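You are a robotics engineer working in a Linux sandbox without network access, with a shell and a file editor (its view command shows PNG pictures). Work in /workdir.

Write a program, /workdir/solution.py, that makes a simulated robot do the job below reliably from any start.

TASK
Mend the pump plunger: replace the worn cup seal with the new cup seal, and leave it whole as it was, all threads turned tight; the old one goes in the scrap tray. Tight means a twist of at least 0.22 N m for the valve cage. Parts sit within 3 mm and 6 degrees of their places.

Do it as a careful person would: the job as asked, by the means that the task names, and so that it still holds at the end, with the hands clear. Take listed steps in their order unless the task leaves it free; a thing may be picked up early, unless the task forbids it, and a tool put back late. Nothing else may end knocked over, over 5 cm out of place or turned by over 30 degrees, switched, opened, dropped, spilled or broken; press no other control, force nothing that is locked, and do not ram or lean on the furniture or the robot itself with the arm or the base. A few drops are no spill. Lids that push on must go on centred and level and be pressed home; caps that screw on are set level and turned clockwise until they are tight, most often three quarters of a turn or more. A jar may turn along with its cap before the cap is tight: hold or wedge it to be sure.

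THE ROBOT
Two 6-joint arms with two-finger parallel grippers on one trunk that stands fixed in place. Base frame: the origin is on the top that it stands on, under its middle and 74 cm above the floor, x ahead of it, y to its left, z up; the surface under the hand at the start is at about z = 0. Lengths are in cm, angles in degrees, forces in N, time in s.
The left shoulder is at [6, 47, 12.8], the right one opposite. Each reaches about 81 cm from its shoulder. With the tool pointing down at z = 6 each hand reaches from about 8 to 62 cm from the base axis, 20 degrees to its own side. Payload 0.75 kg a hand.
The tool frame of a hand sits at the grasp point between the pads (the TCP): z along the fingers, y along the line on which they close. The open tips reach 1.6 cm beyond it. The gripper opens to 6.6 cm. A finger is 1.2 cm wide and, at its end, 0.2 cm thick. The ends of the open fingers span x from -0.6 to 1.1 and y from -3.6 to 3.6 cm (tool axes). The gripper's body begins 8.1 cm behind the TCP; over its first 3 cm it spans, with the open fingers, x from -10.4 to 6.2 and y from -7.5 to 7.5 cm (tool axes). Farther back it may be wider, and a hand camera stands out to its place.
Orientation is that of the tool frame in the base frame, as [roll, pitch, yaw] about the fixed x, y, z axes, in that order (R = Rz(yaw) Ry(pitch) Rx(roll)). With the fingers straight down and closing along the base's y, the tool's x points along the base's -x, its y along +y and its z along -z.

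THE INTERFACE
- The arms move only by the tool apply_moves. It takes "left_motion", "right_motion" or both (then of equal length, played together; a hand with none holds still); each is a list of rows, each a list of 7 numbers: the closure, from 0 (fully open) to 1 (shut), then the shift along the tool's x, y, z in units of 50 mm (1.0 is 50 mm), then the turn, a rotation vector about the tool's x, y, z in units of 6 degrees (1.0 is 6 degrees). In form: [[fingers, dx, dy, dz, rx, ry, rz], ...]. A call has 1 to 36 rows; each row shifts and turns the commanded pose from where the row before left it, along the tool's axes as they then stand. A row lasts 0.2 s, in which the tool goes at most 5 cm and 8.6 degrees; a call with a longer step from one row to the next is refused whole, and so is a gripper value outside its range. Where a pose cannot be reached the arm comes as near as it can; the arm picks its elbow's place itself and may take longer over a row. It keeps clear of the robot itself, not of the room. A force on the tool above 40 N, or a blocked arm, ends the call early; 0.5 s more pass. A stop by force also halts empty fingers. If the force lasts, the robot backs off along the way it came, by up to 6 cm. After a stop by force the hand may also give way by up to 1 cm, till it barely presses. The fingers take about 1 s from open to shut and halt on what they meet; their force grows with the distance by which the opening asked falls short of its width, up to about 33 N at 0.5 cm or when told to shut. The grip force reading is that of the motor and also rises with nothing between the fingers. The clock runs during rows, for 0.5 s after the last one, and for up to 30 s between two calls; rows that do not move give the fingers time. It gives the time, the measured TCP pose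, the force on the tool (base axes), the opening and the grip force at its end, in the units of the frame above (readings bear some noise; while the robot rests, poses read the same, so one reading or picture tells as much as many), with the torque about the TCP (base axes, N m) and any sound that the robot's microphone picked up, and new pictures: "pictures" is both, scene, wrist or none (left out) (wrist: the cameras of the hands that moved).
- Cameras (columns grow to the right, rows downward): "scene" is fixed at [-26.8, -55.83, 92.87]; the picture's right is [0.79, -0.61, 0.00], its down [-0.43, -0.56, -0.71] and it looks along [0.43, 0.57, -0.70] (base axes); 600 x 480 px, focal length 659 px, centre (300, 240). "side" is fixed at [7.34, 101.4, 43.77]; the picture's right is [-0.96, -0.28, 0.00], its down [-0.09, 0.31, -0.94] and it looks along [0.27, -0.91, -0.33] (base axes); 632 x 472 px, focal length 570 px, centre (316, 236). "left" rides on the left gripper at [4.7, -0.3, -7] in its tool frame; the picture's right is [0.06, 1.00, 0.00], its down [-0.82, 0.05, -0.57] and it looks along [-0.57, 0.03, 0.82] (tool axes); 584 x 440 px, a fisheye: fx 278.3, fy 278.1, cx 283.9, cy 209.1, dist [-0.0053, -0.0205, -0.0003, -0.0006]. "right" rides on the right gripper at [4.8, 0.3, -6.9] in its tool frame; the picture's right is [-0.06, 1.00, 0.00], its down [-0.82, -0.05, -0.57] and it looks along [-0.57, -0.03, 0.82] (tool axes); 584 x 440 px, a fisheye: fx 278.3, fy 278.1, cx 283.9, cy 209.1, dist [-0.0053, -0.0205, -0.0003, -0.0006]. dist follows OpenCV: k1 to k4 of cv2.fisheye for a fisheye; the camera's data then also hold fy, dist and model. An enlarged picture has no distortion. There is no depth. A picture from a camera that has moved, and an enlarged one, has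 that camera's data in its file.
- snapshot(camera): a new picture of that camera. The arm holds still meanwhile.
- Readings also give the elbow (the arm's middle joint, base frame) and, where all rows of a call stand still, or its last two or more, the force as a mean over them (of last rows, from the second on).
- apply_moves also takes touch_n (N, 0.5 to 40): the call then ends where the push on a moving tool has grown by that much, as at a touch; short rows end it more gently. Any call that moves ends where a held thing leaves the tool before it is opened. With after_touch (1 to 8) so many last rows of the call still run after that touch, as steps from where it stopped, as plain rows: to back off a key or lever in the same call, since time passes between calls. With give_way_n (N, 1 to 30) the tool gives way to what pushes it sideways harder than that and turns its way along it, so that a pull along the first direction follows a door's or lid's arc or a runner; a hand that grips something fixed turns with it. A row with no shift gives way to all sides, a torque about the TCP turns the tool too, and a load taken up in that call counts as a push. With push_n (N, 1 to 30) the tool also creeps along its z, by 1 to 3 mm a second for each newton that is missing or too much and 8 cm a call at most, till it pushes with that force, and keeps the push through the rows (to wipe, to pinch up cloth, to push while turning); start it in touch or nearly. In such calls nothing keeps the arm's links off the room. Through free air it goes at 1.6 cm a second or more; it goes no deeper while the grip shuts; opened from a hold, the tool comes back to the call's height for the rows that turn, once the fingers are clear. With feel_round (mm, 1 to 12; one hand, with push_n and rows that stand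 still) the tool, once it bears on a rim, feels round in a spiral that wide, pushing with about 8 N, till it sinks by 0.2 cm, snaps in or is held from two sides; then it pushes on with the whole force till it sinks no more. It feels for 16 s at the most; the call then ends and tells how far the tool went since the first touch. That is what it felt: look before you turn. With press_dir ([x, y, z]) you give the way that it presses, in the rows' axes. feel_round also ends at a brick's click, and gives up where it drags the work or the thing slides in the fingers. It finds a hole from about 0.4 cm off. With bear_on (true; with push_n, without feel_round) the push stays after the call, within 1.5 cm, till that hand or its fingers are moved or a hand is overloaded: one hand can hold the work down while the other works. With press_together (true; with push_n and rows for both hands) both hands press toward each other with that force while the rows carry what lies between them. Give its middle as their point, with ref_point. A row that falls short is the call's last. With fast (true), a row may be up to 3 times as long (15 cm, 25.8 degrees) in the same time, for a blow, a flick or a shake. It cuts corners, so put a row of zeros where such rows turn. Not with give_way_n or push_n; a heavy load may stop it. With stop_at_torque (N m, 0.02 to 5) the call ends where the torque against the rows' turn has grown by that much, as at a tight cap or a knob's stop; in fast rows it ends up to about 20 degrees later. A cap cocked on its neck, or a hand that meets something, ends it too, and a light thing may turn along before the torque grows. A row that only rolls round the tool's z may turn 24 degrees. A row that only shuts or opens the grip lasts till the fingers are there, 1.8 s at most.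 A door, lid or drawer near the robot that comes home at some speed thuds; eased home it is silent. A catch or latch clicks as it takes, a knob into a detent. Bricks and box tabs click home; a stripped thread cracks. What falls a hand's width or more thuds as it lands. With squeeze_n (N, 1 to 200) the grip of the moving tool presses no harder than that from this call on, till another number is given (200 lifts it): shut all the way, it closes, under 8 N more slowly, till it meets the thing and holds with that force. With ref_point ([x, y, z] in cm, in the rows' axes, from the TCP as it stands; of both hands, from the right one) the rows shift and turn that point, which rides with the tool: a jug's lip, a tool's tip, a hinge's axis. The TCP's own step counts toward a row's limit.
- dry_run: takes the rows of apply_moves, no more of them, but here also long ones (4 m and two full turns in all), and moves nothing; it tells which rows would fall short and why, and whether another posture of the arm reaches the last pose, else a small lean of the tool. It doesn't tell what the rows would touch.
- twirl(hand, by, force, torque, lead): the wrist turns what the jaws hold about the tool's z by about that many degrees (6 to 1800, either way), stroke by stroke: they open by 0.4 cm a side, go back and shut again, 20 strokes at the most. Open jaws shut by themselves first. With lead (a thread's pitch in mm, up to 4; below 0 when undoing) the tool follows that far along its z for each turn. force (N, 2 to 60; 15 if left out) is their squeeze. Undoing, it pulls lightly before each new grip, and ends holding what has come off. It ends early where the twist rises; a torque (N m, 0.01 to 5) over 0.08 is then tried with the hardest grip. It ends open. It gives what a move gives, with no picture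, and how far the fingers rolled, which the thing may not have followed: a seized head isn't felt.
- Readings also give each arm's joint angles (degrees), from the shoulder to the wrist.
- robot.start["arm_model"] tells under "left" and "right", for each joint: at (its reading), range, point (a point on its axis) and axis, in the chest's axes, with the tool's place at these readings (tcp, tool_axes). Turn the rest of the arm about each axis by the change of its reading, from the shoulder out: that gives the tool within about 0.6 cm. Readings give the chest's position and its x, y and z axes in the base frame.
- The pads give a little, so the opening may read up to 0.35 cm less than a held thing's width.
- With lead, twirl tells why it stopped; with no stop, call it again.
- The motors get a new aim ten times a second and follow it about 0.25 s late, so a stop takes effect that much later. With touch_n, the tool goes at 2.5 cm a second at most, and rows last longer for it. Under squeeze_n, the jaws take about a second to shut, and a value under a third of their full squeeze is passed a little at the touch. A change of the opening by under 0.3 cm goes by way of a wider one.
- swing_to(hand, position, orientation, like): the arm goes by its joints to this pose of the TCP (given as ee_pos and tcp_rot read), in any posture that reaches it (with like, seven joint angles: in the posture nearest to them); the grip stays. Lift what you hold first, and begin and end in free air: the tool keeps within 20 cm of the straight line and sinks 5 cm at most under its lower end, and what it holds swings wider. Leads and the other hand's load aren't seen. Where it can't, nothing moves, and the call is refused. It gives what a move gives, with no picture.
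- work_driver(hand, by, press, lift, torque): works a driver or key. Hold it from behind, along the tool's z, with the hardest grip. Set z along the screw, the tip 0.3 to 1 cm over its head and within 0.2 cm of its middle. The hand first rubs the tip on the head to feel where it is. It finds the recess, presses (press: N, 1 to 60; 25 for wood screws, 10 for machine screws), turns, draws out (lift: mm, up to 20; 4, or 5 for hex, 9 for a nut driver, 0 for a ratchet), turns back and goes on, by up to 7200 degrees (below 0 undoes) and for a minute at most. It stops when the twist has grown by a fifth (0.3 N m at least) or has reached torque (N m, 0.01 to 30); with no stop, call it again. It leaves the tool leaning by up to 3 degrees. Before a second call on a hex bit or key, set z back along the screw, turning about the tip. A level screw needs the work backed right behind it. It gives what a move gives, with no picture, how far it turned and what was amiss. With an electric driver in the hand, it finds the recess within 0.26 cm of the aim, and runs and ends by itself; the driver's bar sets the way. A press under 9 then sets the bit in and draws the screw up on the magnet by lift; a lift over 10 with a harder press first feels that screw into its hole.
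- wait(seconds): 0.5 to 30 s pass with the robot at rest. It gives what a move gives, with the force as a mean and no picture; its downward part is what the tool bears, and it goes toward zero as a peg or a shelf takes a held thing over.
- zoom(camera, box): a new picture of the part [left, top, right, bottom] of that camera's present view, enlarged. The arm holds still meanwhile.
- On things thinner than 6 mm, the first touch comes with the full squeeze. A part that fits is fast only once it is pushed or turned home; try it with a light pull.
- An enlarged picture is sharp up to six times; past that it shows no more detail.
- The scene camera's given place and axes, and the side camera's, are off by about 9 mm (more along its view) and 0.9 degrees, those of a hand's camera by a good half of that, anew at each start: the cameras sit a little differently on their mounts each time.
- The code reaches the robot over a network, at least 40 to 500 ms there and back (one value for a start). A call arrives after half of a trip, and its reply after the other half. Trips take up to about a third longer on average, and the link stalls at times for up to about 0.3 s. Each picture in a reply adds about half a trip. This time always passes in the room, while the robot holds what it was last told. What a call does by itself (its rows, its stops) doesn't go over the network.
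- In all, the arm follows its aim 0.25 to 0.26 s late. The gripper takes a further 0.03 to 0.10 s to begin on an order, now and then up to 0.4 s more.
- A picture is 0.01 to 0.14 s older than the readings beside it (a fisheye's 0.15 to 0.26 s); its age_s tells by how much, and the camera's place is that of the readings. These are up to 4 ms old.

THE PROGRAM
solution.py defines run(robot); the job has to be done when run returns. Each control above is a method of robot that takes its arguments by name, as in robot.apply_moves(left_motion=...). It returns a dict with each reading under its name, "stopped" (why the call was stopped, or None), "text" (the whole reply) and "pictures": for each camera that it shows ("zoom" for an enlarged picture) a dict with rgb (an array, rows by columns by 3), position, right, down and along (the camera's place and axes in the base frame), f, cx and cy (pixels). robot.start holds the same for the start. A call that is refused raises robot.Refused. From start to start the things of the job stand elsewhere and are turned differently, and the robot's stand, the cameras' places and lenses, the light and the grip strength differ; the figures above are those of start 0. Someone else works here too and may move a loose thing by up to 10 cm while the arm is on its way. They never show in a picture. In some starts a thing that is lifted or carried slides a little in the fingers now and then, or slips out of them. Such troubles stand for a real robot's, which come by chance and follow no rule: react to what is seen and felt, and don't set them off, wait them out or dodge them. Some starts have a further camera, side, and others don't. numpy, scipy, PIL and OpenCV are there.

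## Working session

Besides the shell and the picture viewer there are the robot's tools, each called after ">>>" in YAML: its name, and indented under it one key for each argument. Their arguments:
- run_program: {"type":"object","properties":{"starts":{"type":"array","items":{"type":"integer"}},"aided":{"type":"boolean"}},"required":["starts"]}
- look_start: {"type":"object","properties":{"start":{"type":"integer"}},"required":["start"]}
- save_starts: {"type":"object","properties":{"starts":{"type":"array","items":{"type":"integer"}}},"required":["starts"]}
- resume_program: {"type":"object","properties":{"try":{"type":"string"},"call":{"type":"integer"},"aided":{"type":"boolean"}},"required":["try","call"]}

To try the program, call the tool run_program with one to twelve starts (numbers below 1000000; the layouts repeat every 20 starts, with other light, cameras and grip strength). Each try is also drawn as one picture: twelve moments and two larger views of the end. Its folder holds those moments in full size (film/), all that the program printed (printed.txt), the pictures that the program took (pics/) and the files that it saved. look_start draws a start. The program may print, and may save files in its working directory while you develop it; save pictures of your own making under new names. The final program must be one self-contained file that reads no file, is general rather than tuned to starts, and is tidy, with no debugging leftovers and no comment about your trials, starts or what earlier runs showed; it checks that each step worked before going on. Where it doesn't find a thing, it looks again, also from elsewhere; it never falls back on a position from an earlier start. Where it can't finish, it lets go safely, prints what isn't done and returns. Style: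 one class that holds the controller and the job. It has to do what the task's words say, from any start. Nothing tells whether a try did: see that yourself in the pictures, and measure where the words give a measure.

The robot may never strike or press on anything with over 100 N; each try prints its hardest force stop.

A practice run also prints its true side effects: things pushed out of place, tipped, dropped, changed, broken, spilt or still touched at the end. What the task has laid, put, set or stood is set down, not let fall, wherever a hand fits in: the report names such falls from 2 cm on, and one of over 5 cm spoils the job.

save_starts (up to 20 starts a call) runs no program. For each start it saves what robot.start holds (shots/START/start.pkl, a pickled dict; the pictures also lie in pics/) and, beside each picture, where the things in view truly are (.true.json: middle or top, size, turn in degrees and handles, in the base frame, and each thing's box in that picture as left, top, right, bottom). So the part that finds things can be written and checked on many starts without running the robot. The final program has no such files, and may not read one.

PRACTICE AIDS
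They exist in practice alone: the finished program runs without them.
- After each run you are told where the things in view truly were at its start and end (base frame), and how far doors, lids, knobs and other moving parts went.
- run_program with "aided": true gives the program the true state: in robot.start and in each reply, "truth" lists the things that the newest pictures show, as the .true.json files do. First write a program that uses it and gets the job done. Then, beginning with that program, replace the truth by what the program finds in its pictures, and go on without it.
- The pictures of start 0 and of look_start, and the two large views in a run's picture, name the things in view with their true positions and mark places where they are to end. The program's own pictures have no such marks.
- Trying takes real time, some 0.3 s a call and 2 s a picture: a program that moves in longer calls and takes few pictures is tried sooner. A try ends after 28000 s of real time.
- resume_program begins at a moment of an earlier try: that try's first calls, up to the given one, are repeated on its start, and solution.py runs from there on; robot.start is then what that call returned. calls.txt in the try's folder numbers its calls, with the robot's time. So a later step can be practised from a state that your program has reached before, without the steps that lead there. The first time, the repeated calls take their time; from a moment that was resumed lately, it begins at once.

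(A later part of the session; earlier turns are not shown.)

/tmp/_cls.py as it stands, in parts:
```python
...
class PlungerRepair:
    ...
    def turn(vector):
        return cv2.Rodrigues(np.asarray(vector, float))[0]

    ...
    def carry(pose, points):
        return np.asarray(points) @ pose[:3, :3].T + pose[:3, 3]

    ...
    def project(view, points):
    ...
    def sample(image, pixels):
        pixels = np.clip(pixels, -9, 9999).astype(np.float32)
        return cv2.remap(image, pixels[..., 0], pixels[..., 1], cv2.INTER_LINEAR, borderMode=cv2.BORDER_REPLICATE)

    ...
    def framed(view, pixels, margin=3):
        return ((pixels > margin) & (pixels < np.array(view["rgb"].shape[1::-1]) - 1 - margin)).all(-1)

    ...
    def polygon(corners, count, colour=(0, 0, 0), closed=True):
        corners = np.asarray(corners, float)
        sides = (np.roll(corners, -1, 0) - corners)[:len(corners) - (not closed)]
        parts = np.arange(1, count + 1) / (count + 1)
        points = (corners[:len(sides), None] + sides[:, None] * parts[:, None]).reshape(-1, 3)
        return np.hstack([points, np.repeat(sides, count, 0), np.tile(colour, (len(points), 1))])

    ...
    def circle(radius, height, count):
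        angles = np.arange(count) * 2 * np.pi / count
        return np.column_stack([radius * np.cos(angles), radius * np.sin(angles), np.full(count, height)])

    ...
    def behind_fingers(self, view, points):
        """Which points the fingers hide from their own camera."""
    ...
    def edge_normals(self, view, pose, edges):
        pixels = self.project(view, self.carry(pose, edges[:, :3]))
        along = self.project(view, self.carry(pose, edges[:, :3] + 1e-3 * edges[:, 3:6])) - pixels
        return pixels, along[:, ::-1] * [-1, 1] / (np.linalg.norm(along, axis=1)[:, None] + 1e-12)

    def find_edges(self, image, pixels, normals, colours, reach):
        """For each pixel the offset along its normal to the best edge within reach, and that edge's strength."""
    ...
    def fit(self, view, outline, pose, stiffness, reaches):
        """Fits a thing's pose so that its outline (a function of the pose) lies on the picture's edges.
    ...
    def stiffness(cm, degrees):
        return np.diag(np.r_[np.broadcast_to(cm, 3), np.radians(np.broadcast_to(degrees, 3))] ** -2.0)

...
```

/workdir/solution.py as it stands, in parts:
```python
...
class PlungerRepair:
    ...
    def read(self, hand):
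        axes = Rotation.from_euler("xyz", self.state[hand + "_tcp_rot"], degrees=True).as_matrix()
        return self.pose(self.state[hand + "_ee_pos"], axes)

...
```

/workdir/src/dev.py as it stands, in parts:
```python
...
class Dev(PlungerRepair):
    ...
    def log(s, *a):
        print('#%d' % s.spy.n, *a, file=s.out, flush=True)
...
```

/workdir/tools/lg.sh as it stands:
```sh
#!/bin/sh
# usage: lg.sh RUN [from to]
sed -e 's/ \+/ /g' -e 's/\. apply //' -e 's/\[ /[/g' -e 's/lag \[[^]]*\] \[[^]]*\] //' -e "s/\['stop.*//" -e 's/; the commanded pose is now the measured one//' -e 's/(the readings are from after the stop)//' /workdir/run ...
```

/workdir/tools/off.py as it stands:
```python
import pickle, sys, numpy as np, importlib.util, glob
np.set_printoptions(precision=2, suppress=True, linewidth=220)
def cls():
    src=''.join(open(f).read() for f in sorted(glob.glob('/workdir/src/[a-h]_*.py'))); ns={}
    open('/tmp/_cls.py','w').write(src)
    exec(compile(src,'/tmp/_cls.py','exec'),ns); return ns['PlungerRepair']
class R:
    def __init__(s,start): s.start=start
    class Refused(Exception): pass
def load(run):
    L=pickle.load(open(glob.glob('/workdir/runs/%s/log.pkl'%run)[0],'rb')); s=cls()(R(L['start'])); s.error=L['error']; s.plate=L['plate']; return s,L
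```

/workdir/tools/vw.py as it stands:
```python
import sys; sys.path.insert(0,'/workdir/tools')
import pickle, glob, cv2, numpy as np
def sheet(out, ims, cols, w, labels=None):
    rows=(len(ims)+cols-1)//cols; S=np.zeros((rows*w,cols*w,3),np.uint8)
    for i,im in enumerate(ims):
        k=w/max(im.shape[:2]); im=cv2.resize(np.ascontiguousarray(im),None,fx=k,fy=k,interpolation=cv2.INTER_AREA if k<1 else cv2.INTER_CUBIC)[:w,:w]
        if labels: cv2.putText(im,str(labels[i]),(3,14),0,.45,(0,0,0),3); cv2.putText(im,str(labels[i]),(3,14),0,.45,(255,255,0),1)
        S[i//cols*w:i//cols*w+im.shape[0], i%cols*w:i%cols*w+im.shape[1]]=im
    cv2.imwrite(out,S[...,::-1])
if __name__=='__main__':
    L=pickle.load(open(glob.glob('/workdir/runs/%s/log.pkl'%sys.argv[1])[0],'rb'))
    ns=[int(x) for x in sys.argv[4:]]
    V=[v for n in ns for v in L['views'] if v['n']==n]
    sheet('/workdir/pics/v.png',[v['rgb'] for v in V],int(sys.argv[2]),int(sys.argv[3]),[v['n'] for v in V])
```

```bash
cd /workdir; tools/lg.sh 007_start0 | grep -E "===|TRUTH" | awk '{printf "%s %s %s %s| ", $1,$3,$4,($2=="==="?"\n":"")}' | sed 's/TRUTH//g' | cut -c1-260; python3 - <<'E'
import pickle
L=pickle.load(open('/workdir/runs/007_start0/log.pkl','rb'))
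print([(v['n'],v['by'][-2][:4]) for v in L['views'] if 130<v['n']<160])
E
```

```text
#56 valve cage | #56 OFF valve 
| #58 valve cage | #58 pressure ring | #58 cup seal | #58 cup seal | #58 seal spacer | #58 worn cup | #61 valve cage | #64 valve cage | #66 valve cage | #66 OFF pressure 
| #68 pressure ring | #74 pressure ring | #76 pressure ring | #78 valve cage | #78 pressure ring | #78 cup seal | #78 cup seal | #78 seal spacer | #78 worn cup | #80 pressure ring | #83 pressure ring | #85 pressure ring | #85 OFF cup 
| #87 cup seal | #87 cup seal | #90 cup seal | #90 cup seal | #92 cup seal | #92 cup seal | #94 valve cage | #94 pressure ring | #94 cup seal | #94 cup seal | #94 seal spacer | #94 worn cup | #96 cup seal | #96 cup seal | #99 cup seal | #99 cup seal | #101 cup
| #103 seal spacer | #108 seal spacer | #110 seal spacer | #112 valve cage | #112 pressure ring | #112 cup seal | #112 cup seal | #112 seal spacer | #112 worn cup | #114 seal spacer | #117 seal spacer | #119 seal spacer | #119 OFF worn 
| #121 worn cup | #124 worn cup | #126 worn cup | #128 valve cage | #128 pressure ring | #128 cup seal | #128 cup seal | #128 seal spacer | #128 worn cup | #130 worn cup | #133 worn cup | #135 worn cup | #141 ON worn 
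| #143 worn cup | #149 worn cup | #151 worn cup | #159 worn cup | #166 worn cup | #168 worn cup | #170 worn cup | #170 ON seal 
| #172 seal spacer | #176 seal spacer | #178 seal spacer | #186 seal spacer | #192 seal spacer | #194 seal spacer | #196 seal spacer | #196 ON cup 
| #198 cup seal | #198 cup seal | #202 cup seal | #202 cup seal | #204 cup seal | #204 cup seal | #208 cup seal | #208 cup seal | #213 cup seal | #213 cup seal | #215 cup seal | #215 cup seal | #217 cup seal | #217 cup seal | #217 ON pressure 
| #219 pressure ring | #224 pressure ring | #226 pressure ring | #233 pressure ring | #237 pressure ring | #239 pressure ring | #241 pressure ring | #241 ON valve 
| #243 valve cage | #248 valve cage | #250 valve cage | #258 valve cage | #261 valve cage | #263 valve cage | #265 valve cage | #265 valve cage | #265 pressure ring | #265 cup seal | #265 cup seal | #265 seal spacer | #265 worn cup | 
[(133, 'peek'), (135, 'peek'), (137, 'expe'), (139, 'expe'), (143, 'peek'), (149, 'peek'), (151, 'peek'), (159, 'peek')]
```

```bash
cd /workdir; python3 tools/vw.py 007_start0 5 340 137 139 143 151 170 172 178 186 196 108 198 204 208 217 90 219 226 233 241 243
```

```text
(no output)
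```

View /workdir/pics/v.png

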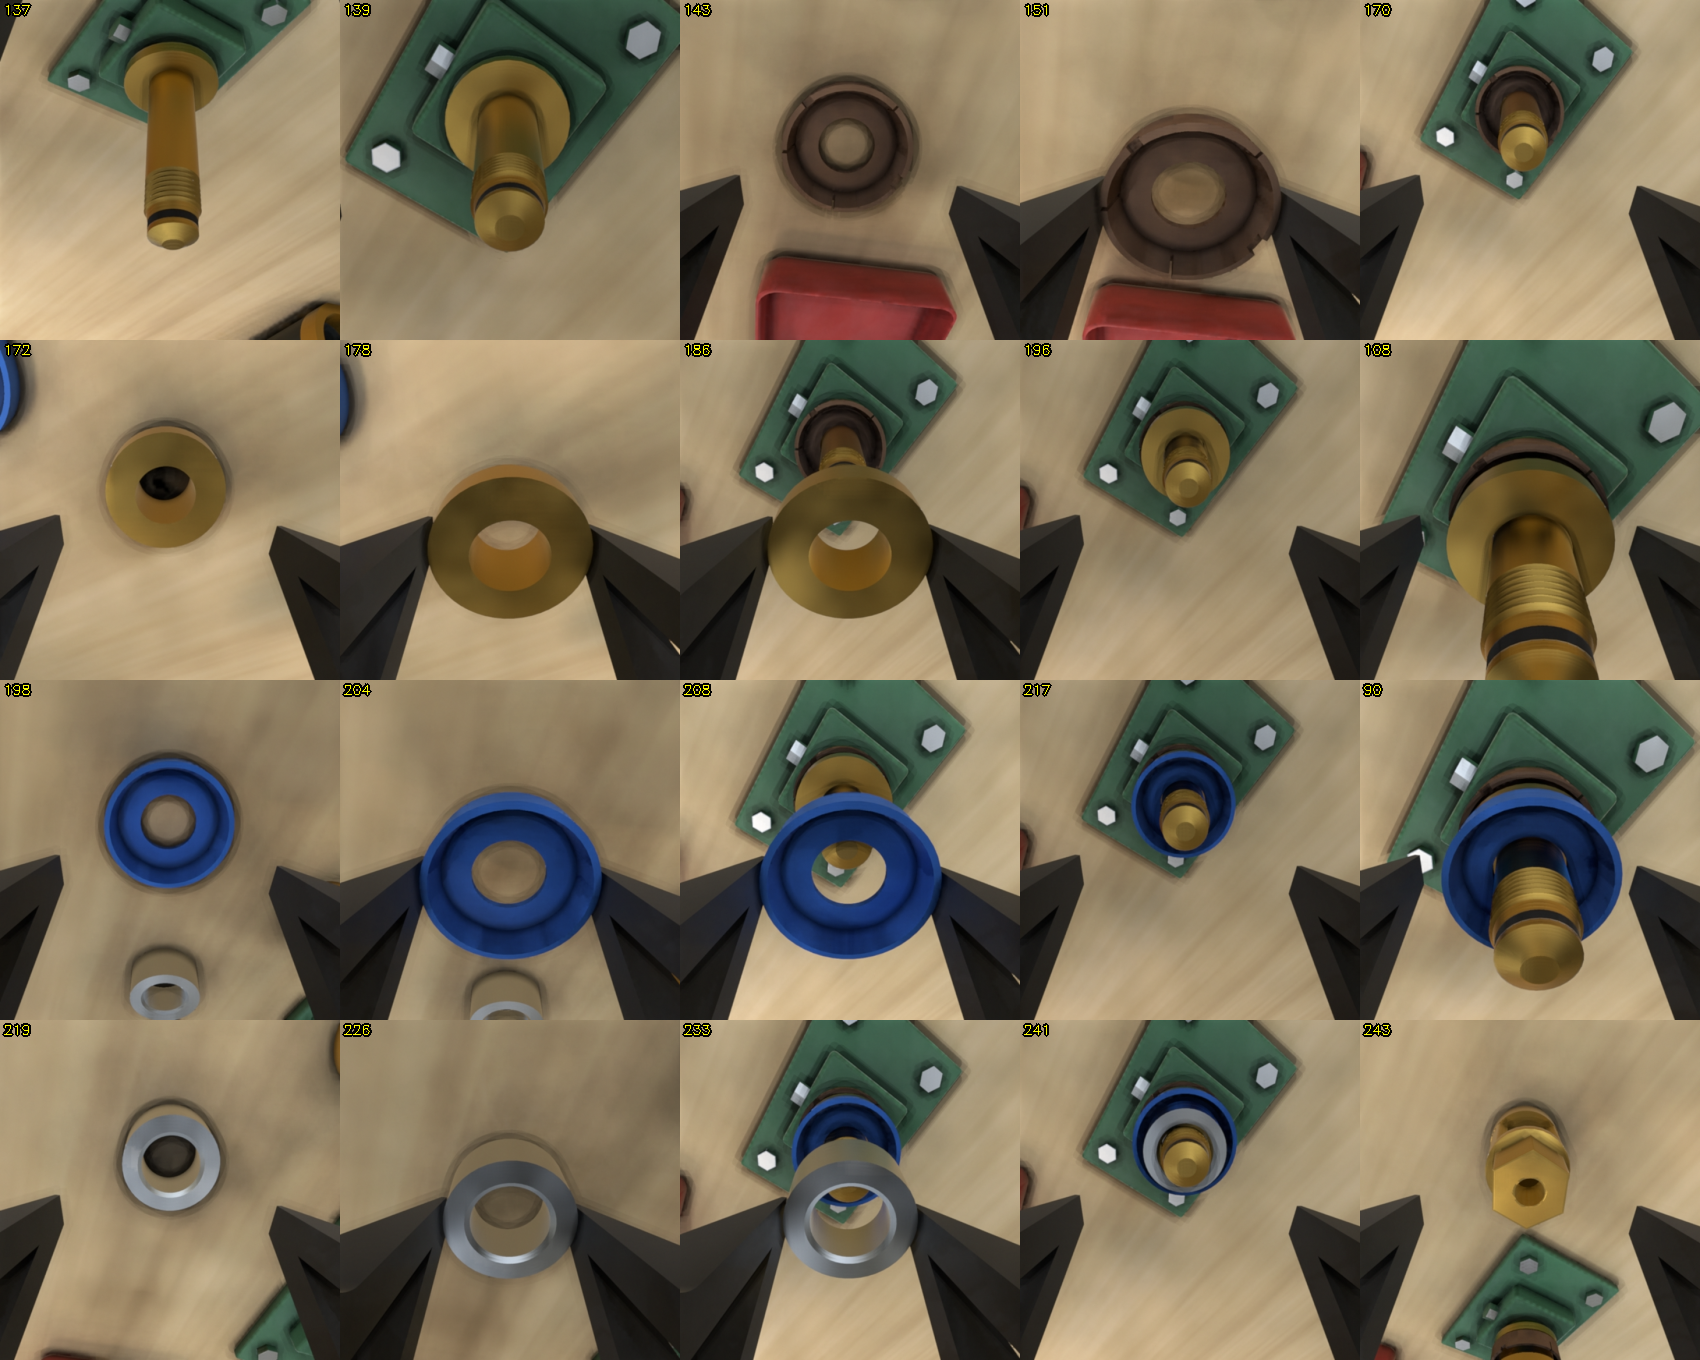

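```bash
cd /workdir; cat > /tmp/a.py <<'E'
import sys; sys.path.insert(0,'/workdir/tools')
from off import *; from vw import sheet
ims=[];lab=[]
for st in range(20):
    d=pickle.load(open('/workdir/shots/%d/start.pkl'%st,'rb')); ims.append(d['pictures']['scene']['rgb'][:, 60:540]); lab.append(st)
for st in (1,2,4,6,13):
    s,L=load('007_start%d'%st)
    V=[v for v in L['views'] if v.get('model')=='fisheye']
    for v in (V[0],V[2],V[5]): ims.append(v['rgb']); lab.append('%d %s'%(st,v['camera']))
sheet('/workdir/pics/v.png',ims,7,250,lab)
E
python3 /tmp/a.py
```

```text
(no output)
```

View /workdir/pics/v.png

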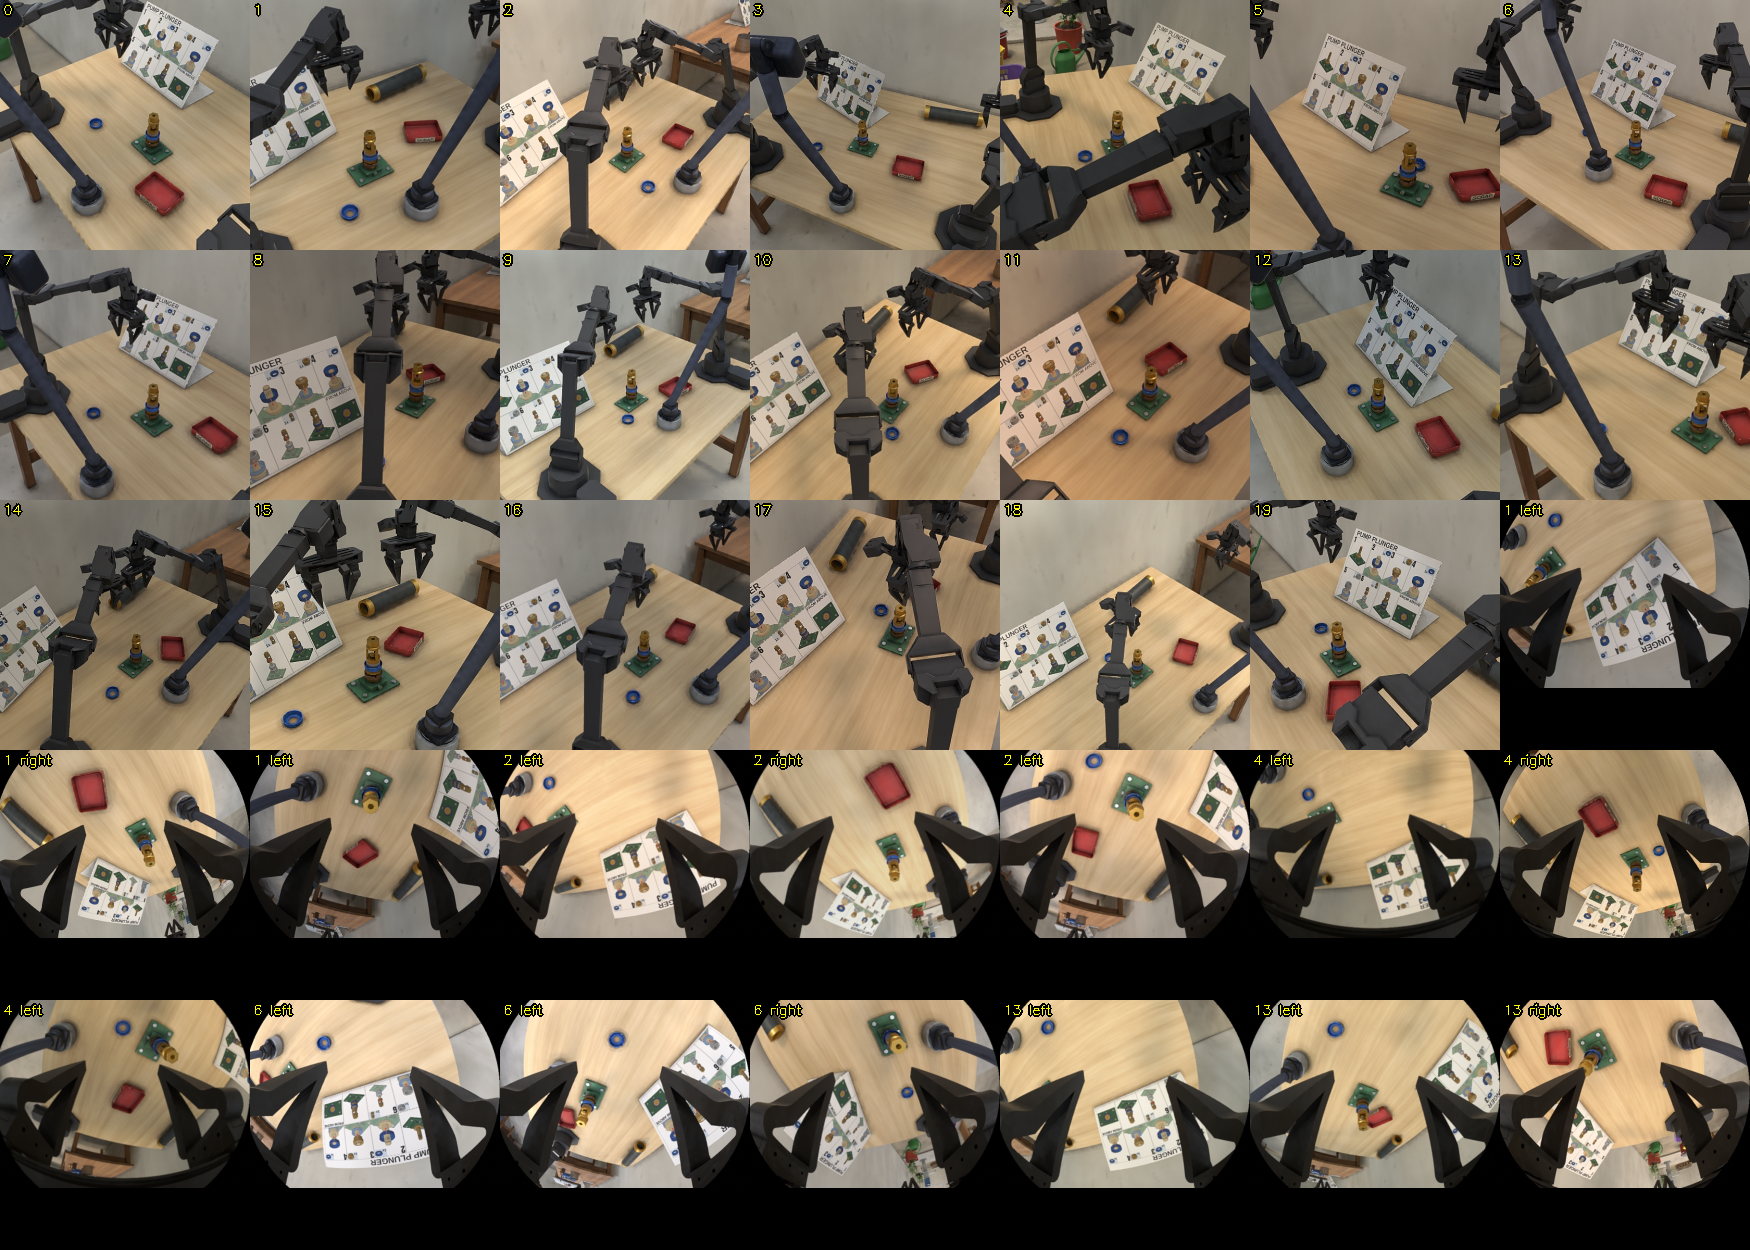

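```bash
cd /workdir; cat > /tmp/geo.py <<'E'
import sys; sys.path.insert(0,'/workdir/tools')
from off import *; from vw import sheet
# unwrap pictures about the fitted axis: for a circle family (r free at fixed z, or z free at fixed r) print the edge profile
NAME={'valve cage':('cage',7.1),'pressure ring':('ring',2.0),'cup seal':('seal',1.4),'seal spacer':('spacer',2.6),'worn cup seal':('worn',1.4)}
MAIN={'cage':[(.6,7.1)],'ring':[(1.9,2.0)],'seal':[(2.525,1.4)],'spacer':[(2.3,2.6)],'worn':[(2.5,1.4)]}
s,L=load('007_start0')
ims=[]
for n,kind,pad,z0 in ((178,'spacer',.3,None),(226,'ring',.3,None),(204,'seal',.3,None),(151,'worn',.3,None),(250,'cage',0,None),(137,'stem',0,0)):
    v=[v for v in L['views'] if v['n']==n][0]
    ims.append(v['rgb'][150:550,90:490] if kind!='stem' else v['rgb'][40:440,90:490])
sheet('/workdir/pics/v.png',[np.clip(255*(i/255.)**.7,0,255).astype(np.uint8) for i in ims],3,560)
E
python3 /tmp/geo.py
```

```text
(no output)
```

View /workdir/pics/v.png

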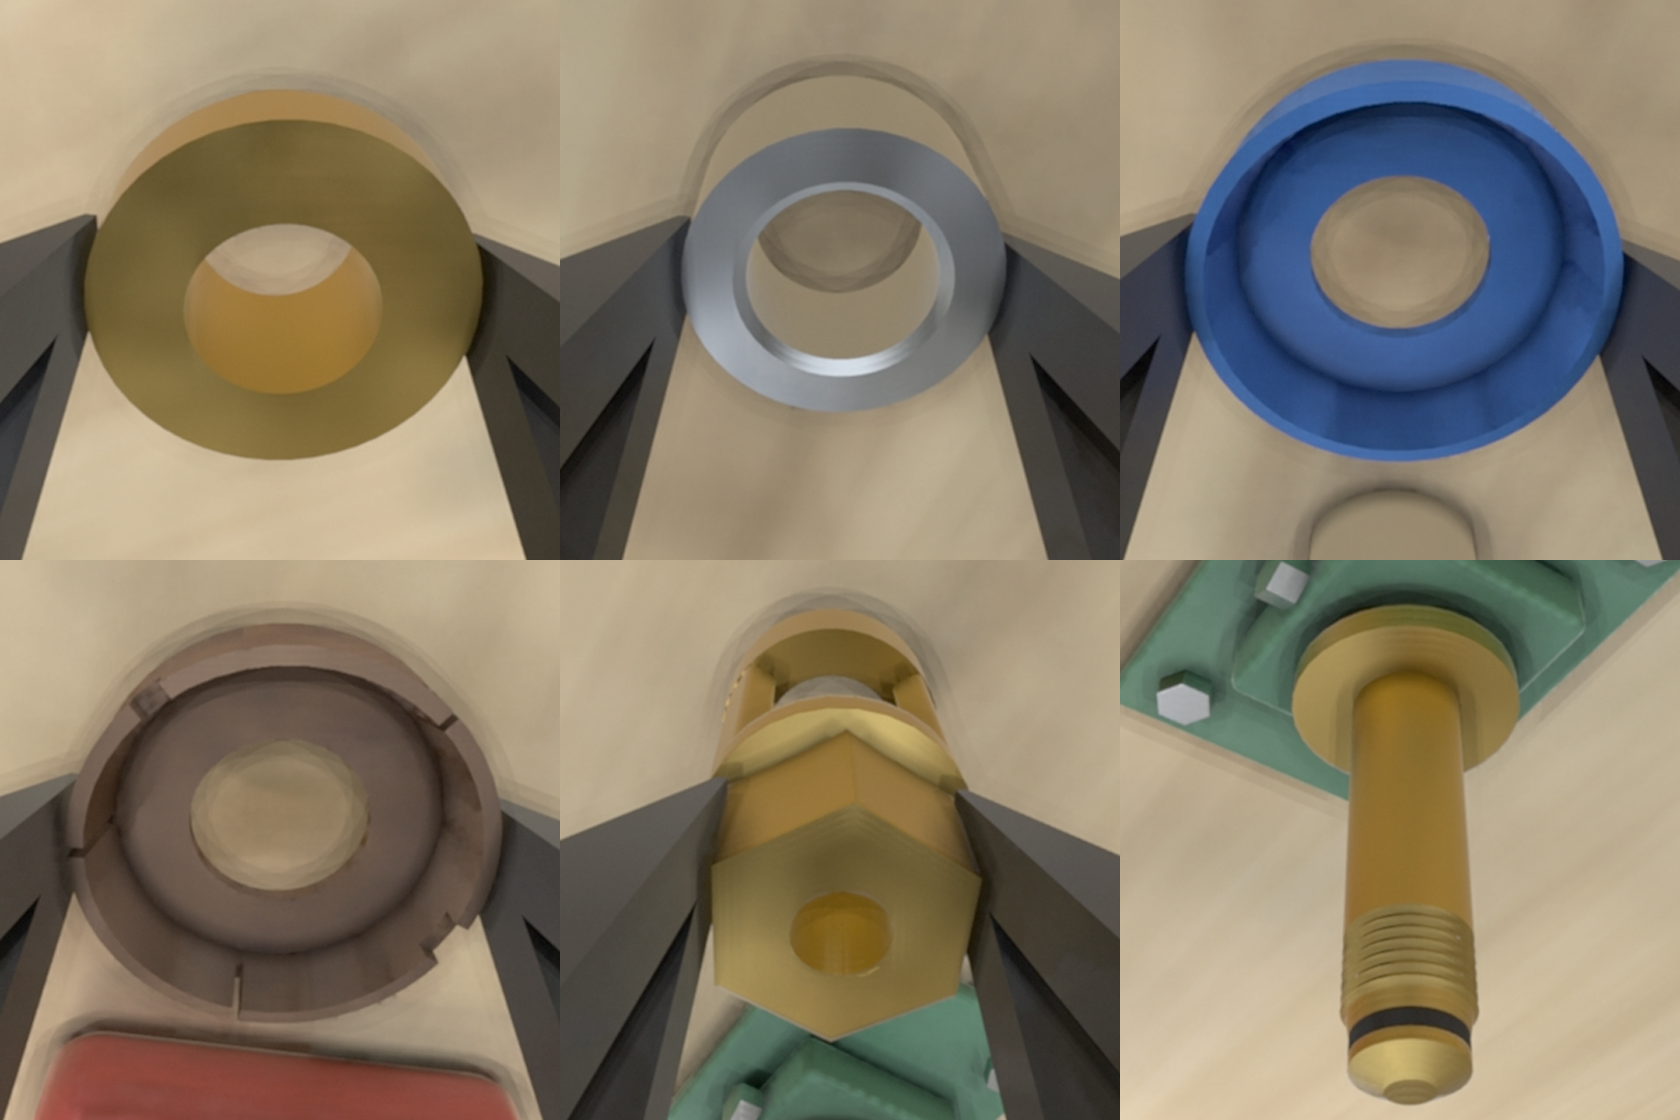

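```bash
cd /workdir; cat > /tmp/geo.py <<'E'
import sys; sys.path.insert(0,'/workdir/tools')
from off import *; from vw import sheet
import cv2
PROF={'seal':[(1.1,0),(2.35,0),(2.53,1.15),(2.35,1.4),(2.0,.4),(1.1,.4)],
 'worn':[(1.1,0),(2.35,0),(2.5,1.3),(2.3,1.4),(2.0,.4),(1.1,.4)],
 'spacer':[(1.1,0),(1.9,0),(1.9,1.6),(2.3,1.6),(2.3,2.6),(1.1,2.6)],
 'ring':[(1.1,0),(1.9,0),(1.9,2),(1.28,2),(1.1,1.85)],
 'cage':[(1,0),(1.9,0),(1.9,1.4),(1,1.4),(1,4.6),(1.9,4.6),(1.9,5.1),(1.47,5.1),(1.47,7.1),(.6,7.1)]}
FIX={'seal':{0:(0,1),1:(0,1),2:(1,0),3:(0,1)},'worn':{0:(0,1),1:(0,1),2:(1,0),3:(0,1)},'spacer':{4:(1,1),1:(1,1),2:(1,1)},'ring':{2:(1,1)},'cage':{3:(1,1),4:(1,1),7:(1,1),8:(1,1),0:(1,1),9:(0,1)}}
NAME={'valve cage':'cage','pressure ring':'ring','cup seal':'seal','seal spacer':'spacer','worn cup seal':'worn'}
def outline(s,kind,v,pose):
    P=np.array(PROF[kind]); eye=s.carry(np.linalg.inv(pose),v['pose'][:3,3]); E=[]
    for i,(r,z) in enumerate(P):
        if kind=='cage' and i in (0,3,4,7,8) or kind in('seal','worn') and i==4: continue
        p=s.circle(r,z,int(24*r)); E.append(np.c_[p,-p[:,1],p[:,0],np.zeros((len(p),4)),np.full(len(p),i)])
    if kind=='cage': e=s.polygon(s.circle(1.7,7.1,6),8); E.append(np.c_[e,np.full(len(e),8)])
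    E=np.vstack(E); body=cv2.fillPoly(np.zeros((400,150),np.uint8),[np.round(P*50+[0,10]).astype(np.int32)],1); body=cv2.erode(body,np.ones((3,3)))
    ray=eye-E[:,:3]; ray/=np.linalg.norm(ray,axis=1)[:,None]; Q=E[:,None,:3]+ray[:,None]*np.arange(.08,6,.08)[:,None]
    hid=body[np.clip(np.round(Q[...,2]*50+10),0,399).astype(int),np.clip(np.round(np.hypot(Q[...,0],Q[...,1])*50),0,149).astype(int)].any(1)
    return E[~hid&~s.behind_fingers(v,s.carry(pose,E[:,:3]))]
def tones(rgb):
    L=np.log(cv2.GaussianBlur(rgb.astype(np.float32),(0,0),.8)+15)
    return L@np.array([[15,15,15],[70,0,-70],[-50,100,-50]],np.float32).T
cases=[]
for st in (0,2,4,8):
    s,L=load('007_start%d'%st); S=np.array([t for t in L['start']['truth'] if t['name']=='valve cage'][0]['centre'])*[1,1,0]
    for v in L['views']:
        if v['by'][-2]!='peek' and v['by'][-3]!='peek': continue
        for t in v['truth']:
            if t['name'] in NAME:
                k=NAME[t['name']]; H=max(p[1] for p in PROF[k]); p=s.carry(v['plate'],np.array(t['centre'])-S-[0,0,H/2]); loc=s.carry(np.linalg.inv(v['tool']),p)
                if np.hypot(*loc[:2])<1.2 and np.linalg.norm(np.array(t['centre'][:2])-S[:2])>5 and loc[2]<13:
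                    v['image']=tones(v['rgb']); cases.append([s,k,v,s.pose(p,v['plate'][:3,:3]@s.turn([0,0,np.radians(t['yaw']+90)])),st])
print(len(cases))
for it in range(5):
    acc={}
    for c in cases:
        s,k,v,pose,st=c
        pose,info,share=s.fit(v,lambda p:outline(s,k,v,p)[:,:9],pose,s.stiffness(.5,[1,1,3]),(20,10,5,3) if it==0 else (6,3)); c[3]=pose
        E=outline(s,k,v,pose); px,nr=s.edge_normals(v,pose,E); off,stg=s.find_edges(v['image'],px,nr,E[:,6:9],8 if it<3 else 4)
        rad=E[:,:3]*[1,1,0]; rad/=np.linalg.norm(rad,axis=1)[:,None]
        J=np.stack([((s.project(v,s.carry(pose,E[:,:3]+d*1e-3))-px)*nr).sum(1)*1e3 for d in (rad,np.array([0,0,1]))],1)
        for i in set(E[:,9]): m=E[:,9]==i; acc.setdefault((k,int(i)),[]).append(np.c_[J[m],off[m],stg[m]])
    for (k,i),a in sorted(acc.items()):
        a=np.vstack(a); n=len(a); ms=np.median(a[:,3]); a=a[a[:,3]>1.5]; d=np.zeros(2); pr=np.diag([1e9 if f else 100 for f in FIX[k].get(i,(0,0))])
        for _ in range(8): w=1/(1+(a[:,2]-a[:,:2]@d)**2); d=np.linalg.solve(a[:,:2].T@(a[:,:2]*w[:,None])+pr,a[:,:2].T@(w*a[:,2]))
        PROF[k][i]=tuple(np.array(PROF[k][i])+d)
        if it==4: print(k,i,np.round(PROF[k][i],3),'n',n,'strength %.1f'%ms,'in %.2f'%((np.abs(a[:,2])<1.3).sum()/n),'med %.2f'%np.median(a[:,2]))
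ims=[]
for k in PROF:
    for c in [c for c in cases if c[1]==k][2::7][:3]:
        s,k,v,pose,st=c; im=v['rgb'].copy(); px=s.project(v,s.carry(pose,outline(s,k,v,pose)[:,:3]))
        for u in px: cv2.circle(im,tuple(np.round(u).astype(int)),1,(255,0,0),-1)
        m=px.mean(0).astype(int); r=int(np.abs(px-m).max()+10); ims.append(im[max(m[1]-r,0):m[1]+r,max(m[0]-r,0):m[0]+r])
sheet('/workdir/pics/v.png',ims,5,330)
E
time python3 /tmp/geo.py
```

```text
120
cage 1 [ 1.82 -0.32] n 260 strength 5.5 in 0.76 med 0.08
cage 2 [1.9  1.41] n 514 strength 7.4 in 0.84 med -0.07
cage 5 [1.88 4.28] n 373 strength 8.7 in 0.80 med 0.01
cage 6 [1.92 4.98] n 552 strength 6.7 in 0.89 med -0.02
cage 8 [1.47 7.1 ] n 960 strength 8.0 in 0.90 med 0.01
cage 9 [0.59 7.1 ] n 336 strength 10.9 in 0.96 med 0.06
ring 0 [1.14 0.18] n 318 strength 13.2 in 0.94 med -0.05
ring 1 [1.9  0.02] n 409 strength 6.4 in 0.97 med -0.09
ring 2 [1.9 2. ] n 993 strength 8.7 in 0.97 med 0.06
ring 3 [1.23 2.11] n 696 strength 6.2 in 0.52 med 0.04
ring 4 [1.15 1.85] n 612 strength 7.3 in 0.98 med -0.11
seal 0 [1.17 0.  ] n 207 strength 17.2 in 0.80 med 0.08
seal 1 [ 2.39 -0.  ] n 337 strength 14.1 in 0.74 med 0.39
seal 2 [2.53 1.14] n 1089 strength 21.3 in 0.73 med -0.24
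seal 3 [2.37 1.4 ] n 1333 strength 18.2 in 0.55 med 0.05
seal 5 [1.11 0.12] n 624 strength 20.4 in 0.84 med 0.06
spacer 0 [1.15 0.17] n 275 strength 15.8 in 0.99 med -0.02
spacer 1 [1.9 0. ] n 54 strength 8.7 in 0.67 med -0.55
spacer 3 [2.29 1.55] n 455 strength 6.6 in 0.92 med -0.00
spacer 4 [2.3 2.6] n 1246 strength 6.9 in 0.99 med 0.00
spacer 5 [1.16 2.6 ] n 648 strength 7.4 in 0.95 med -0.08
worn 0 [ 1.24 -0.  ] n 284 strength 5.6 in 0.72 med 0.34
worn 1 [2.37 0.  ] n 307 strength 3.6 in 0.51 med -0.18
worn 2 [2.5  1.37] n 1312 strength 5.0 in 0.75 med 0.10
worn 3 [2.29 1.4 ] n 1318 strength 3.6 in 0.65 med -0.12
worn 5 [1.14 0.36] n 648 strength 3.9 in 0.62 med 0.16
real	0m5.754s
user	0m5.265s
sys	0m0.653s
```

View /workdir/pics/v.png

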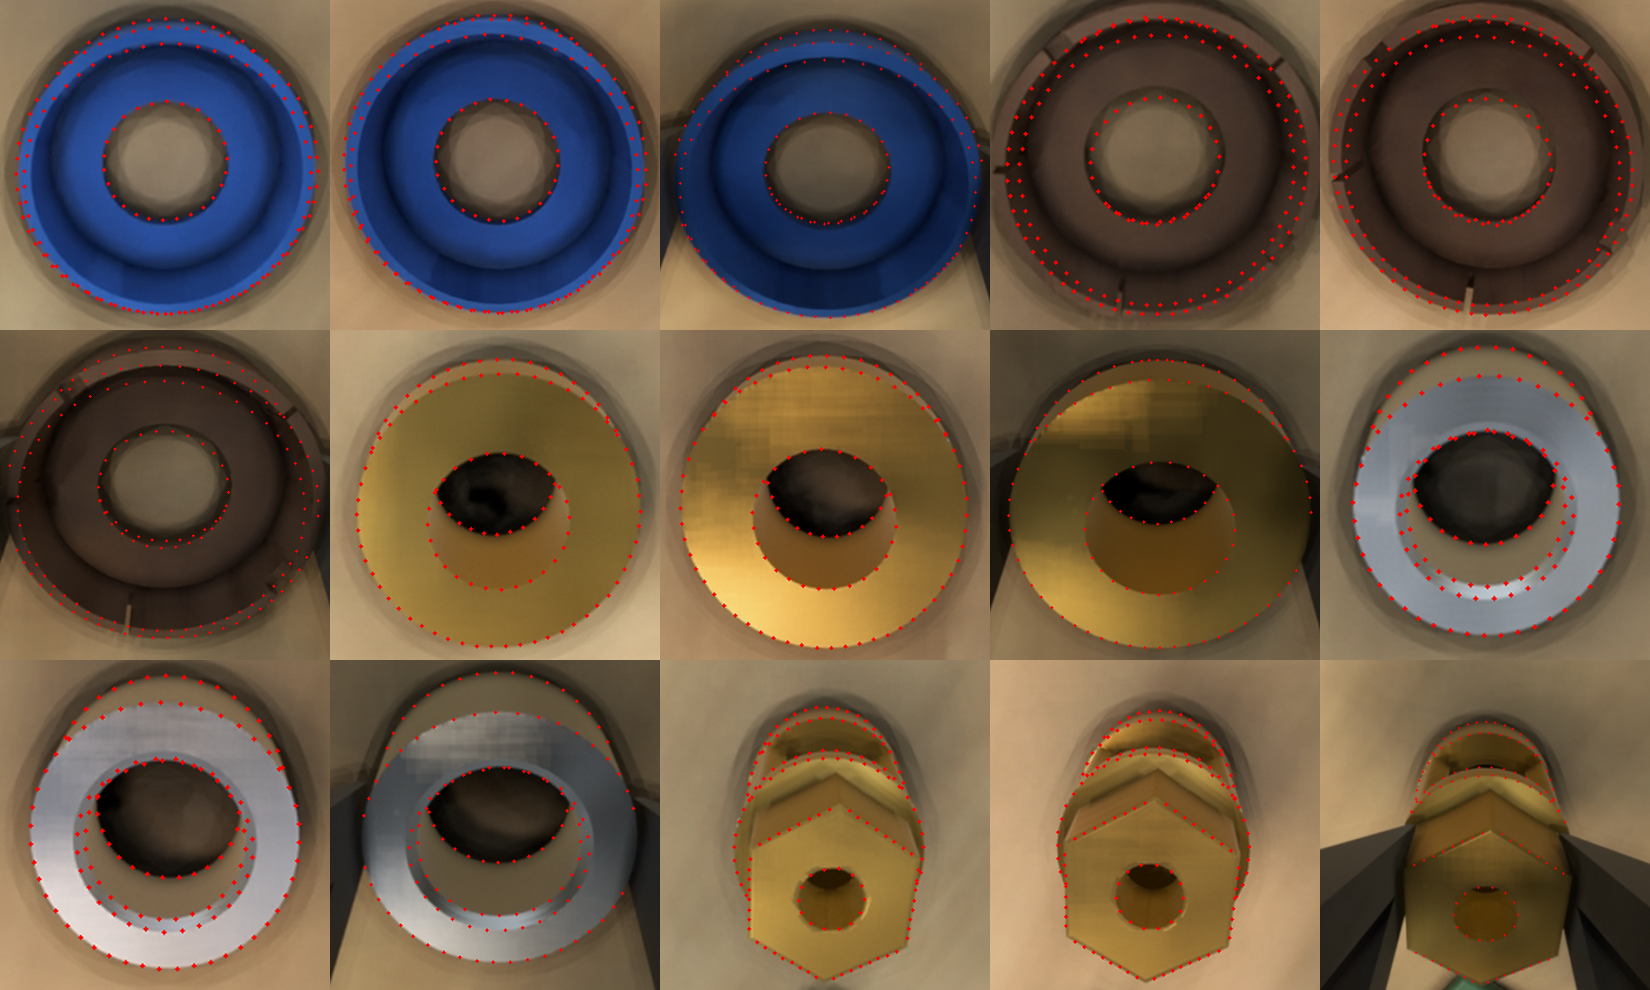

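```bash
cd /workdir; cat > /tmp/col.py <<'E'
import sys; sys.path.insert(0,'/workdir/tools')
from off import *; from vw import sheet
import cv2
def tones(rgb):
    L=np.log(cv2.GaussianBlur(rgb.astype(np.float32),(0,0),.8)+8)
    return L@np.array([[1/3,1/3,1/3],[1,0,-1],[-1,2,-1]],np.float32).T
NAME={'valve cage':('cage',1.1,7.1,7.1),'pressure ring':('ring',1.6,2,2),'cup seal':('seal',1.7,.4,1.4),'seal spacer':('spacer',1.7,2.6,2.6),'worn cup seal':('worn',1.7,.4,1.4)}
for st in (0,1,2,3,4,6,8,13):
    s,L=load('007_start%d'%st); S=np.array([t for t in L['start']['truth'] if t['name']=='valve cage'][0]['centre'])*[1,1,0]; acc={}
    for v in L['views']:
        if v.get('model')=='fisheye':
            T=tones(v['rgb']); G=np.array([[x,y,0] for x in range(8,40,2) for y in range(-30,30,2)],float); px=s.project(v,G); ok=s.framed(v,px)&~s.behind_fingers(v,G)
            acc.setdefault('wide '+v['camera'][0],[]).append(np.median(s.sample(T,px[ok][None])[0],0)[None])
        if v['by'][-2]!='peek' and v['by'][-3]!='peek': continue
        for t in v['truth']:
            if t['name'] in NAME and t['tilt']<5:
                k,r,z,H=NAME[t['name']]; p=s.carry(v['plate'],np.array(t['centre'])-S-[0,0,H/2]); loc=s.carry(np.linalg.inv(v['tool']),p)
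                if np.hypot(*loc[:2])<1.2 and np.linalg.norm(np.array(t['centre'][:2])-S[:2])>5 and H+3<loc[2]<13:
                    T=tones(v['rgb']); tab=s.sample(T,s.project(v,p+s.circle(4.2,0,40))[None])[0]
                    acc.setdefault('table '+v['camera'][0],[]).append(tab); acc.setdefault(k,[]).append(s.sample(T,s.project(v,p+s.circle(r,z,40))[None])[0]-np.median(tab,0))
    print('start',st)
    print(' | '.join('%s %s'%(k,' '.join('%.2f..%.2f'%tuple(np.percentile(np.vstack(a)[:,j],[15,85])) for j in range(3))) for k,a in sorted(acc.items())))
E
time python3 /tmp/col.py
```

```text
start 0
cage -0.25..-0.07 0.50..0.54 0.32..0.35 | ring -0.14..0.15 -0.45..-0.40 -0.13..-0.11 | seal -1.22..-0.48 -1.64..-1.48 -0.26..-0.21 | spacer -0.71..-0.41 0.44..0.55 0.32..0.36 | table l 4.81..5.03 0.36..0.41 0.11..0.13 | wide l 5.15..5.21 0.35..0.35 0.11..0.11 | wide r 5.16..5.19 0.36..0.37 0.09..0.09 | worn -1.15..-0.69 0.01..0.05 -0.19..-0.16
start 1
cage -0.51..-0.40 0.39..0.43 0.30..0.32 | ring -0.19..0.01 -0.52..-0.43 -0.15..-0.12 | seal -0.86..-0.45 -1.72..-1.47 -0.24..-0.20 | spacer -0.57..-0.34 0.42..0.52 0.31..0.35 | table l 4.56..4.84 0.36..0.44 0.07..0.11 | wide l 4.93..5.02 0.37..0.38 0.08..0.08 | wide r 5.12..5.19 0.39..0.39 0.10..0.10 | worn -1.06..-0.77 -0.03..0.02 -0.21..-0.17
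start 2
cage -0.44..-0.21 0.44..0.50 0.32..0.36 | ring -0.01..0.41 -0.46..-0.37 -0.14..-0.11 | seal -1.17..-0.67 -1.63..-1.54 -0.26..-0.21 | spacer -0.44..0.30 0.37..0.51 0.31..0.35 | table l 4.84..5.14 0.44..0.49 0.08..0.11 | wide l 5.20..5.28 0.42..0.42 0.08..0.08 | wide r 5.15..5.21 0.35..0.37 0.10..0.11 | worn -1.19..-0.85 0.02..0.06 -0.19..-0.16
start 3
cage -0.32..-0.20 0.45..0.48 0.31..0.33 | ring 0.14..0.36 -0.45..-0.40 -0.13..-0.11 | seal -0.70..-0.54 -1.57..-1.49 -0.25..-0.22 | spacer -0.59..-0.26 0.46..0.52 0.32..0.35 | table l 4.87..5.07 0.33..0.39 0.10..0.13 | wide l 5.23..5.28 0.32..0.32 0.10..0.10 | wide r 5.17..5.23 0.38..0.39 0.08..0.08 | worn -0.86..-0.71 0.04..0.08 -0.19..-0.16
start 4
cage -0.47..0.01 0.45..0.54 0.32..0.37 | ring 0.33..0.83 -0.45..-0.35 -0.13..-0.11 | seal -0.94..-0.79 -1.64..-1.49 -0.24..-0.20 | spacer -0.44..0.64 0.16..0.53 0.31..0.37 | table l 4.65..5.03 0.42..0.50 0.12..0.16 | wide l 4.91..4.99 0.43..0.44 0.14..0.14 | wide r 4.97..4.98 0.47..0.50 0.14..0.14 | worn -0.78..-0.68 -0.02..0.09 -0.18..-0.14
start 6
ring -0.17..0.03 -0.45..-0.40 -0.13..-0.11 | seal -1.10..-0.52 -1.62..-1.57 -0.21..-0.17 | spacer -0.64..-0.29 0.45..0.53 0.31..0.34 | table r 4.79..5.00 0.37..0.44 0.08..0.12 | wide l 5.27..5.36 0.32..0.33 0.07..0.07 | wide r 5.05..5.12 0.37..0.38 0.09..0.09
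start 8
cage -0.42..-0.29 0.41..0.45 0.33..0.36 | ring -0.07..0.29 -0.48..-0.34 -0.12..-0.09 | seal -0.97..-0.53 -1.70..-1.61 -0.19..-0.14 | spacer -0.32..-0.01 0.38..0.44 0.32..0.35 | table r 4.40..4.64 0.32..0.40 0.07..0.09 | wide l 4.99..5.08 0.42..0.42 0.08..0.08 | wide r 4.93..5.00 0.37..0.38 0.09..0.10 | worn -1.02..-0.75 0.02..0.07 -0.19..-0.15
start 13
cage -0.42..-0.35 0.41..0.46 0.30..0.32 | ring 0.10..0.17 -0.53..-0.44 -0.15..-0.13 | seal -0.66..-0.49 -1.55..-1.46 -0.24..-0.22 | spacer -0.39..-0.17 0.40..0.49 0.32..0.35 | table r 4.84..5.06 0.48..0.57 0.11..0.14 | wide l 5.24..5.28 0.41..0.41 0.14..0.14 | wide r 5.25..5.33 0.47..0.48 0.11..0.11 | worn -0.43..-0.25 0.44..0.65 0.27..0.35
real	0m1.121s
user	0m0.990s
sys	0m0.293s
```

```bash
cd /workdir; sed -n 103,106p runs/007_start13/calls.txt; python3 - <<'E' > src/exp4.py
import pickle
L=pickle.load(open('/workdir/runs/007_start13/log.pkl','rb'))
rows=[c for c in L['calls'] if c[0]==105][0][2]['right_motion']
print('''
def run(robot):
    rows = %r
    for i in range(0, 14):
        r = robot.apply_moves(right_motion=rows[i:i + 1], pictures='wrist')
        t = [t for t in r['truth'] if t['name'] == 'seal spacer'][0]
        print(r['right_ee_pos'], r['right_wrist_force'], r['right_opening'], t['centre'], t['tilt'], r['stopped'])
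        if r['stopped']: break
    try: print(len(open('/workdir/runs/007_start13/log.pkl', 'rb').read()))
    except Exception as e: print(e)
''' % [[round(x,4) for x in r] for r in rows])
E
cp src/exp4.py solution.py
```

```text
103 186.8 s apply_moves
104 187.3 s zoom
105 191.0 s apply_moves
106 191.4 s zoom
```

>>> resume_program:
  try: "007_start13"
  call: 104
  aided: true

```text
start 13: the program ran to its end; ended at 193 s after 4 calls; force stops 0; side effects: none; picture: runs/008_start13/film.png
truly, at the start (base frame, cm): cup seal middle [10.0, 17.3, 0.7], turned 78.0 degrees; seal spacer middle [30.5, -5.0, 5.5], turned -90.0 degrees; cup seal middle [30.5, -5.0, 7.5], turned -90.0 degrees; pressure ring middle [30.5, -5.0, 8.2], turned -90.0 degrees; valve cage middle [30.5, -5.0, 12.7], turned -90.0 degrees; worn cup seal middle [30.5, -5.0, 4.5], turned -90.0 degrees; scrap top [42.8, -13.4, 0.4], turned -120.0 degrees; scrap tray middle [42.8, -13.4, 1.4], turned -120.0 degrees; pump plunger leaflet middle [59.9, 29.8, 13.3], turned -92.0 degrees
truly, at the end (base frame, cm): cup seal middle [10.0, 17.3, 0.7], turned 78.0 degrees; seal spacer middle [30.5, -5.0, 5.5], turned -94.0 degrees; cup seal middle [29.1, -24.6, 0.7], turned -106.0 degrees; pressure ring middle [17.1, -10.6, 1.0], turned -77.0 degrees; valve cage middle [23.1, -17.6, 3.6], turned 149.0 degrees; worn cup seal middle [30.5, -5.0, 4.5], turned -90.0 degrees; scrap top [42.8, -13.4, 0.4], turned -120.0 degrees; scrap tray middle [42.8, -13.4, 1.4], turned -120.0 degrees; pump plunger leaflet middle [59.9, 29.8, 13.3], turned -92.0 degrees
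[30.42, -4.77, 7.33] [-2.4, -2.5, -7.5] 4.66 [30.5, -5.1, 5.5] 0 None
[30.43, -4.77, 7.68] [0.6, 0.0, -10.2] 4.66 [30.5, -5.1, 5.9] 1 None
[30.43, -4.8, 8.14] [1.4, 3.4, -8.6] 4.66 [30.5, -5.1, 6.3] 0 None
[30.41, -4.78, 8.6] [4.8, 5.6, 4.3] 2.14 [30.5, -5.0, 5.5] 0 stopped in row 1 (right hand): the held thing left the tool; the commanded pose is now the measured one
93409903
```

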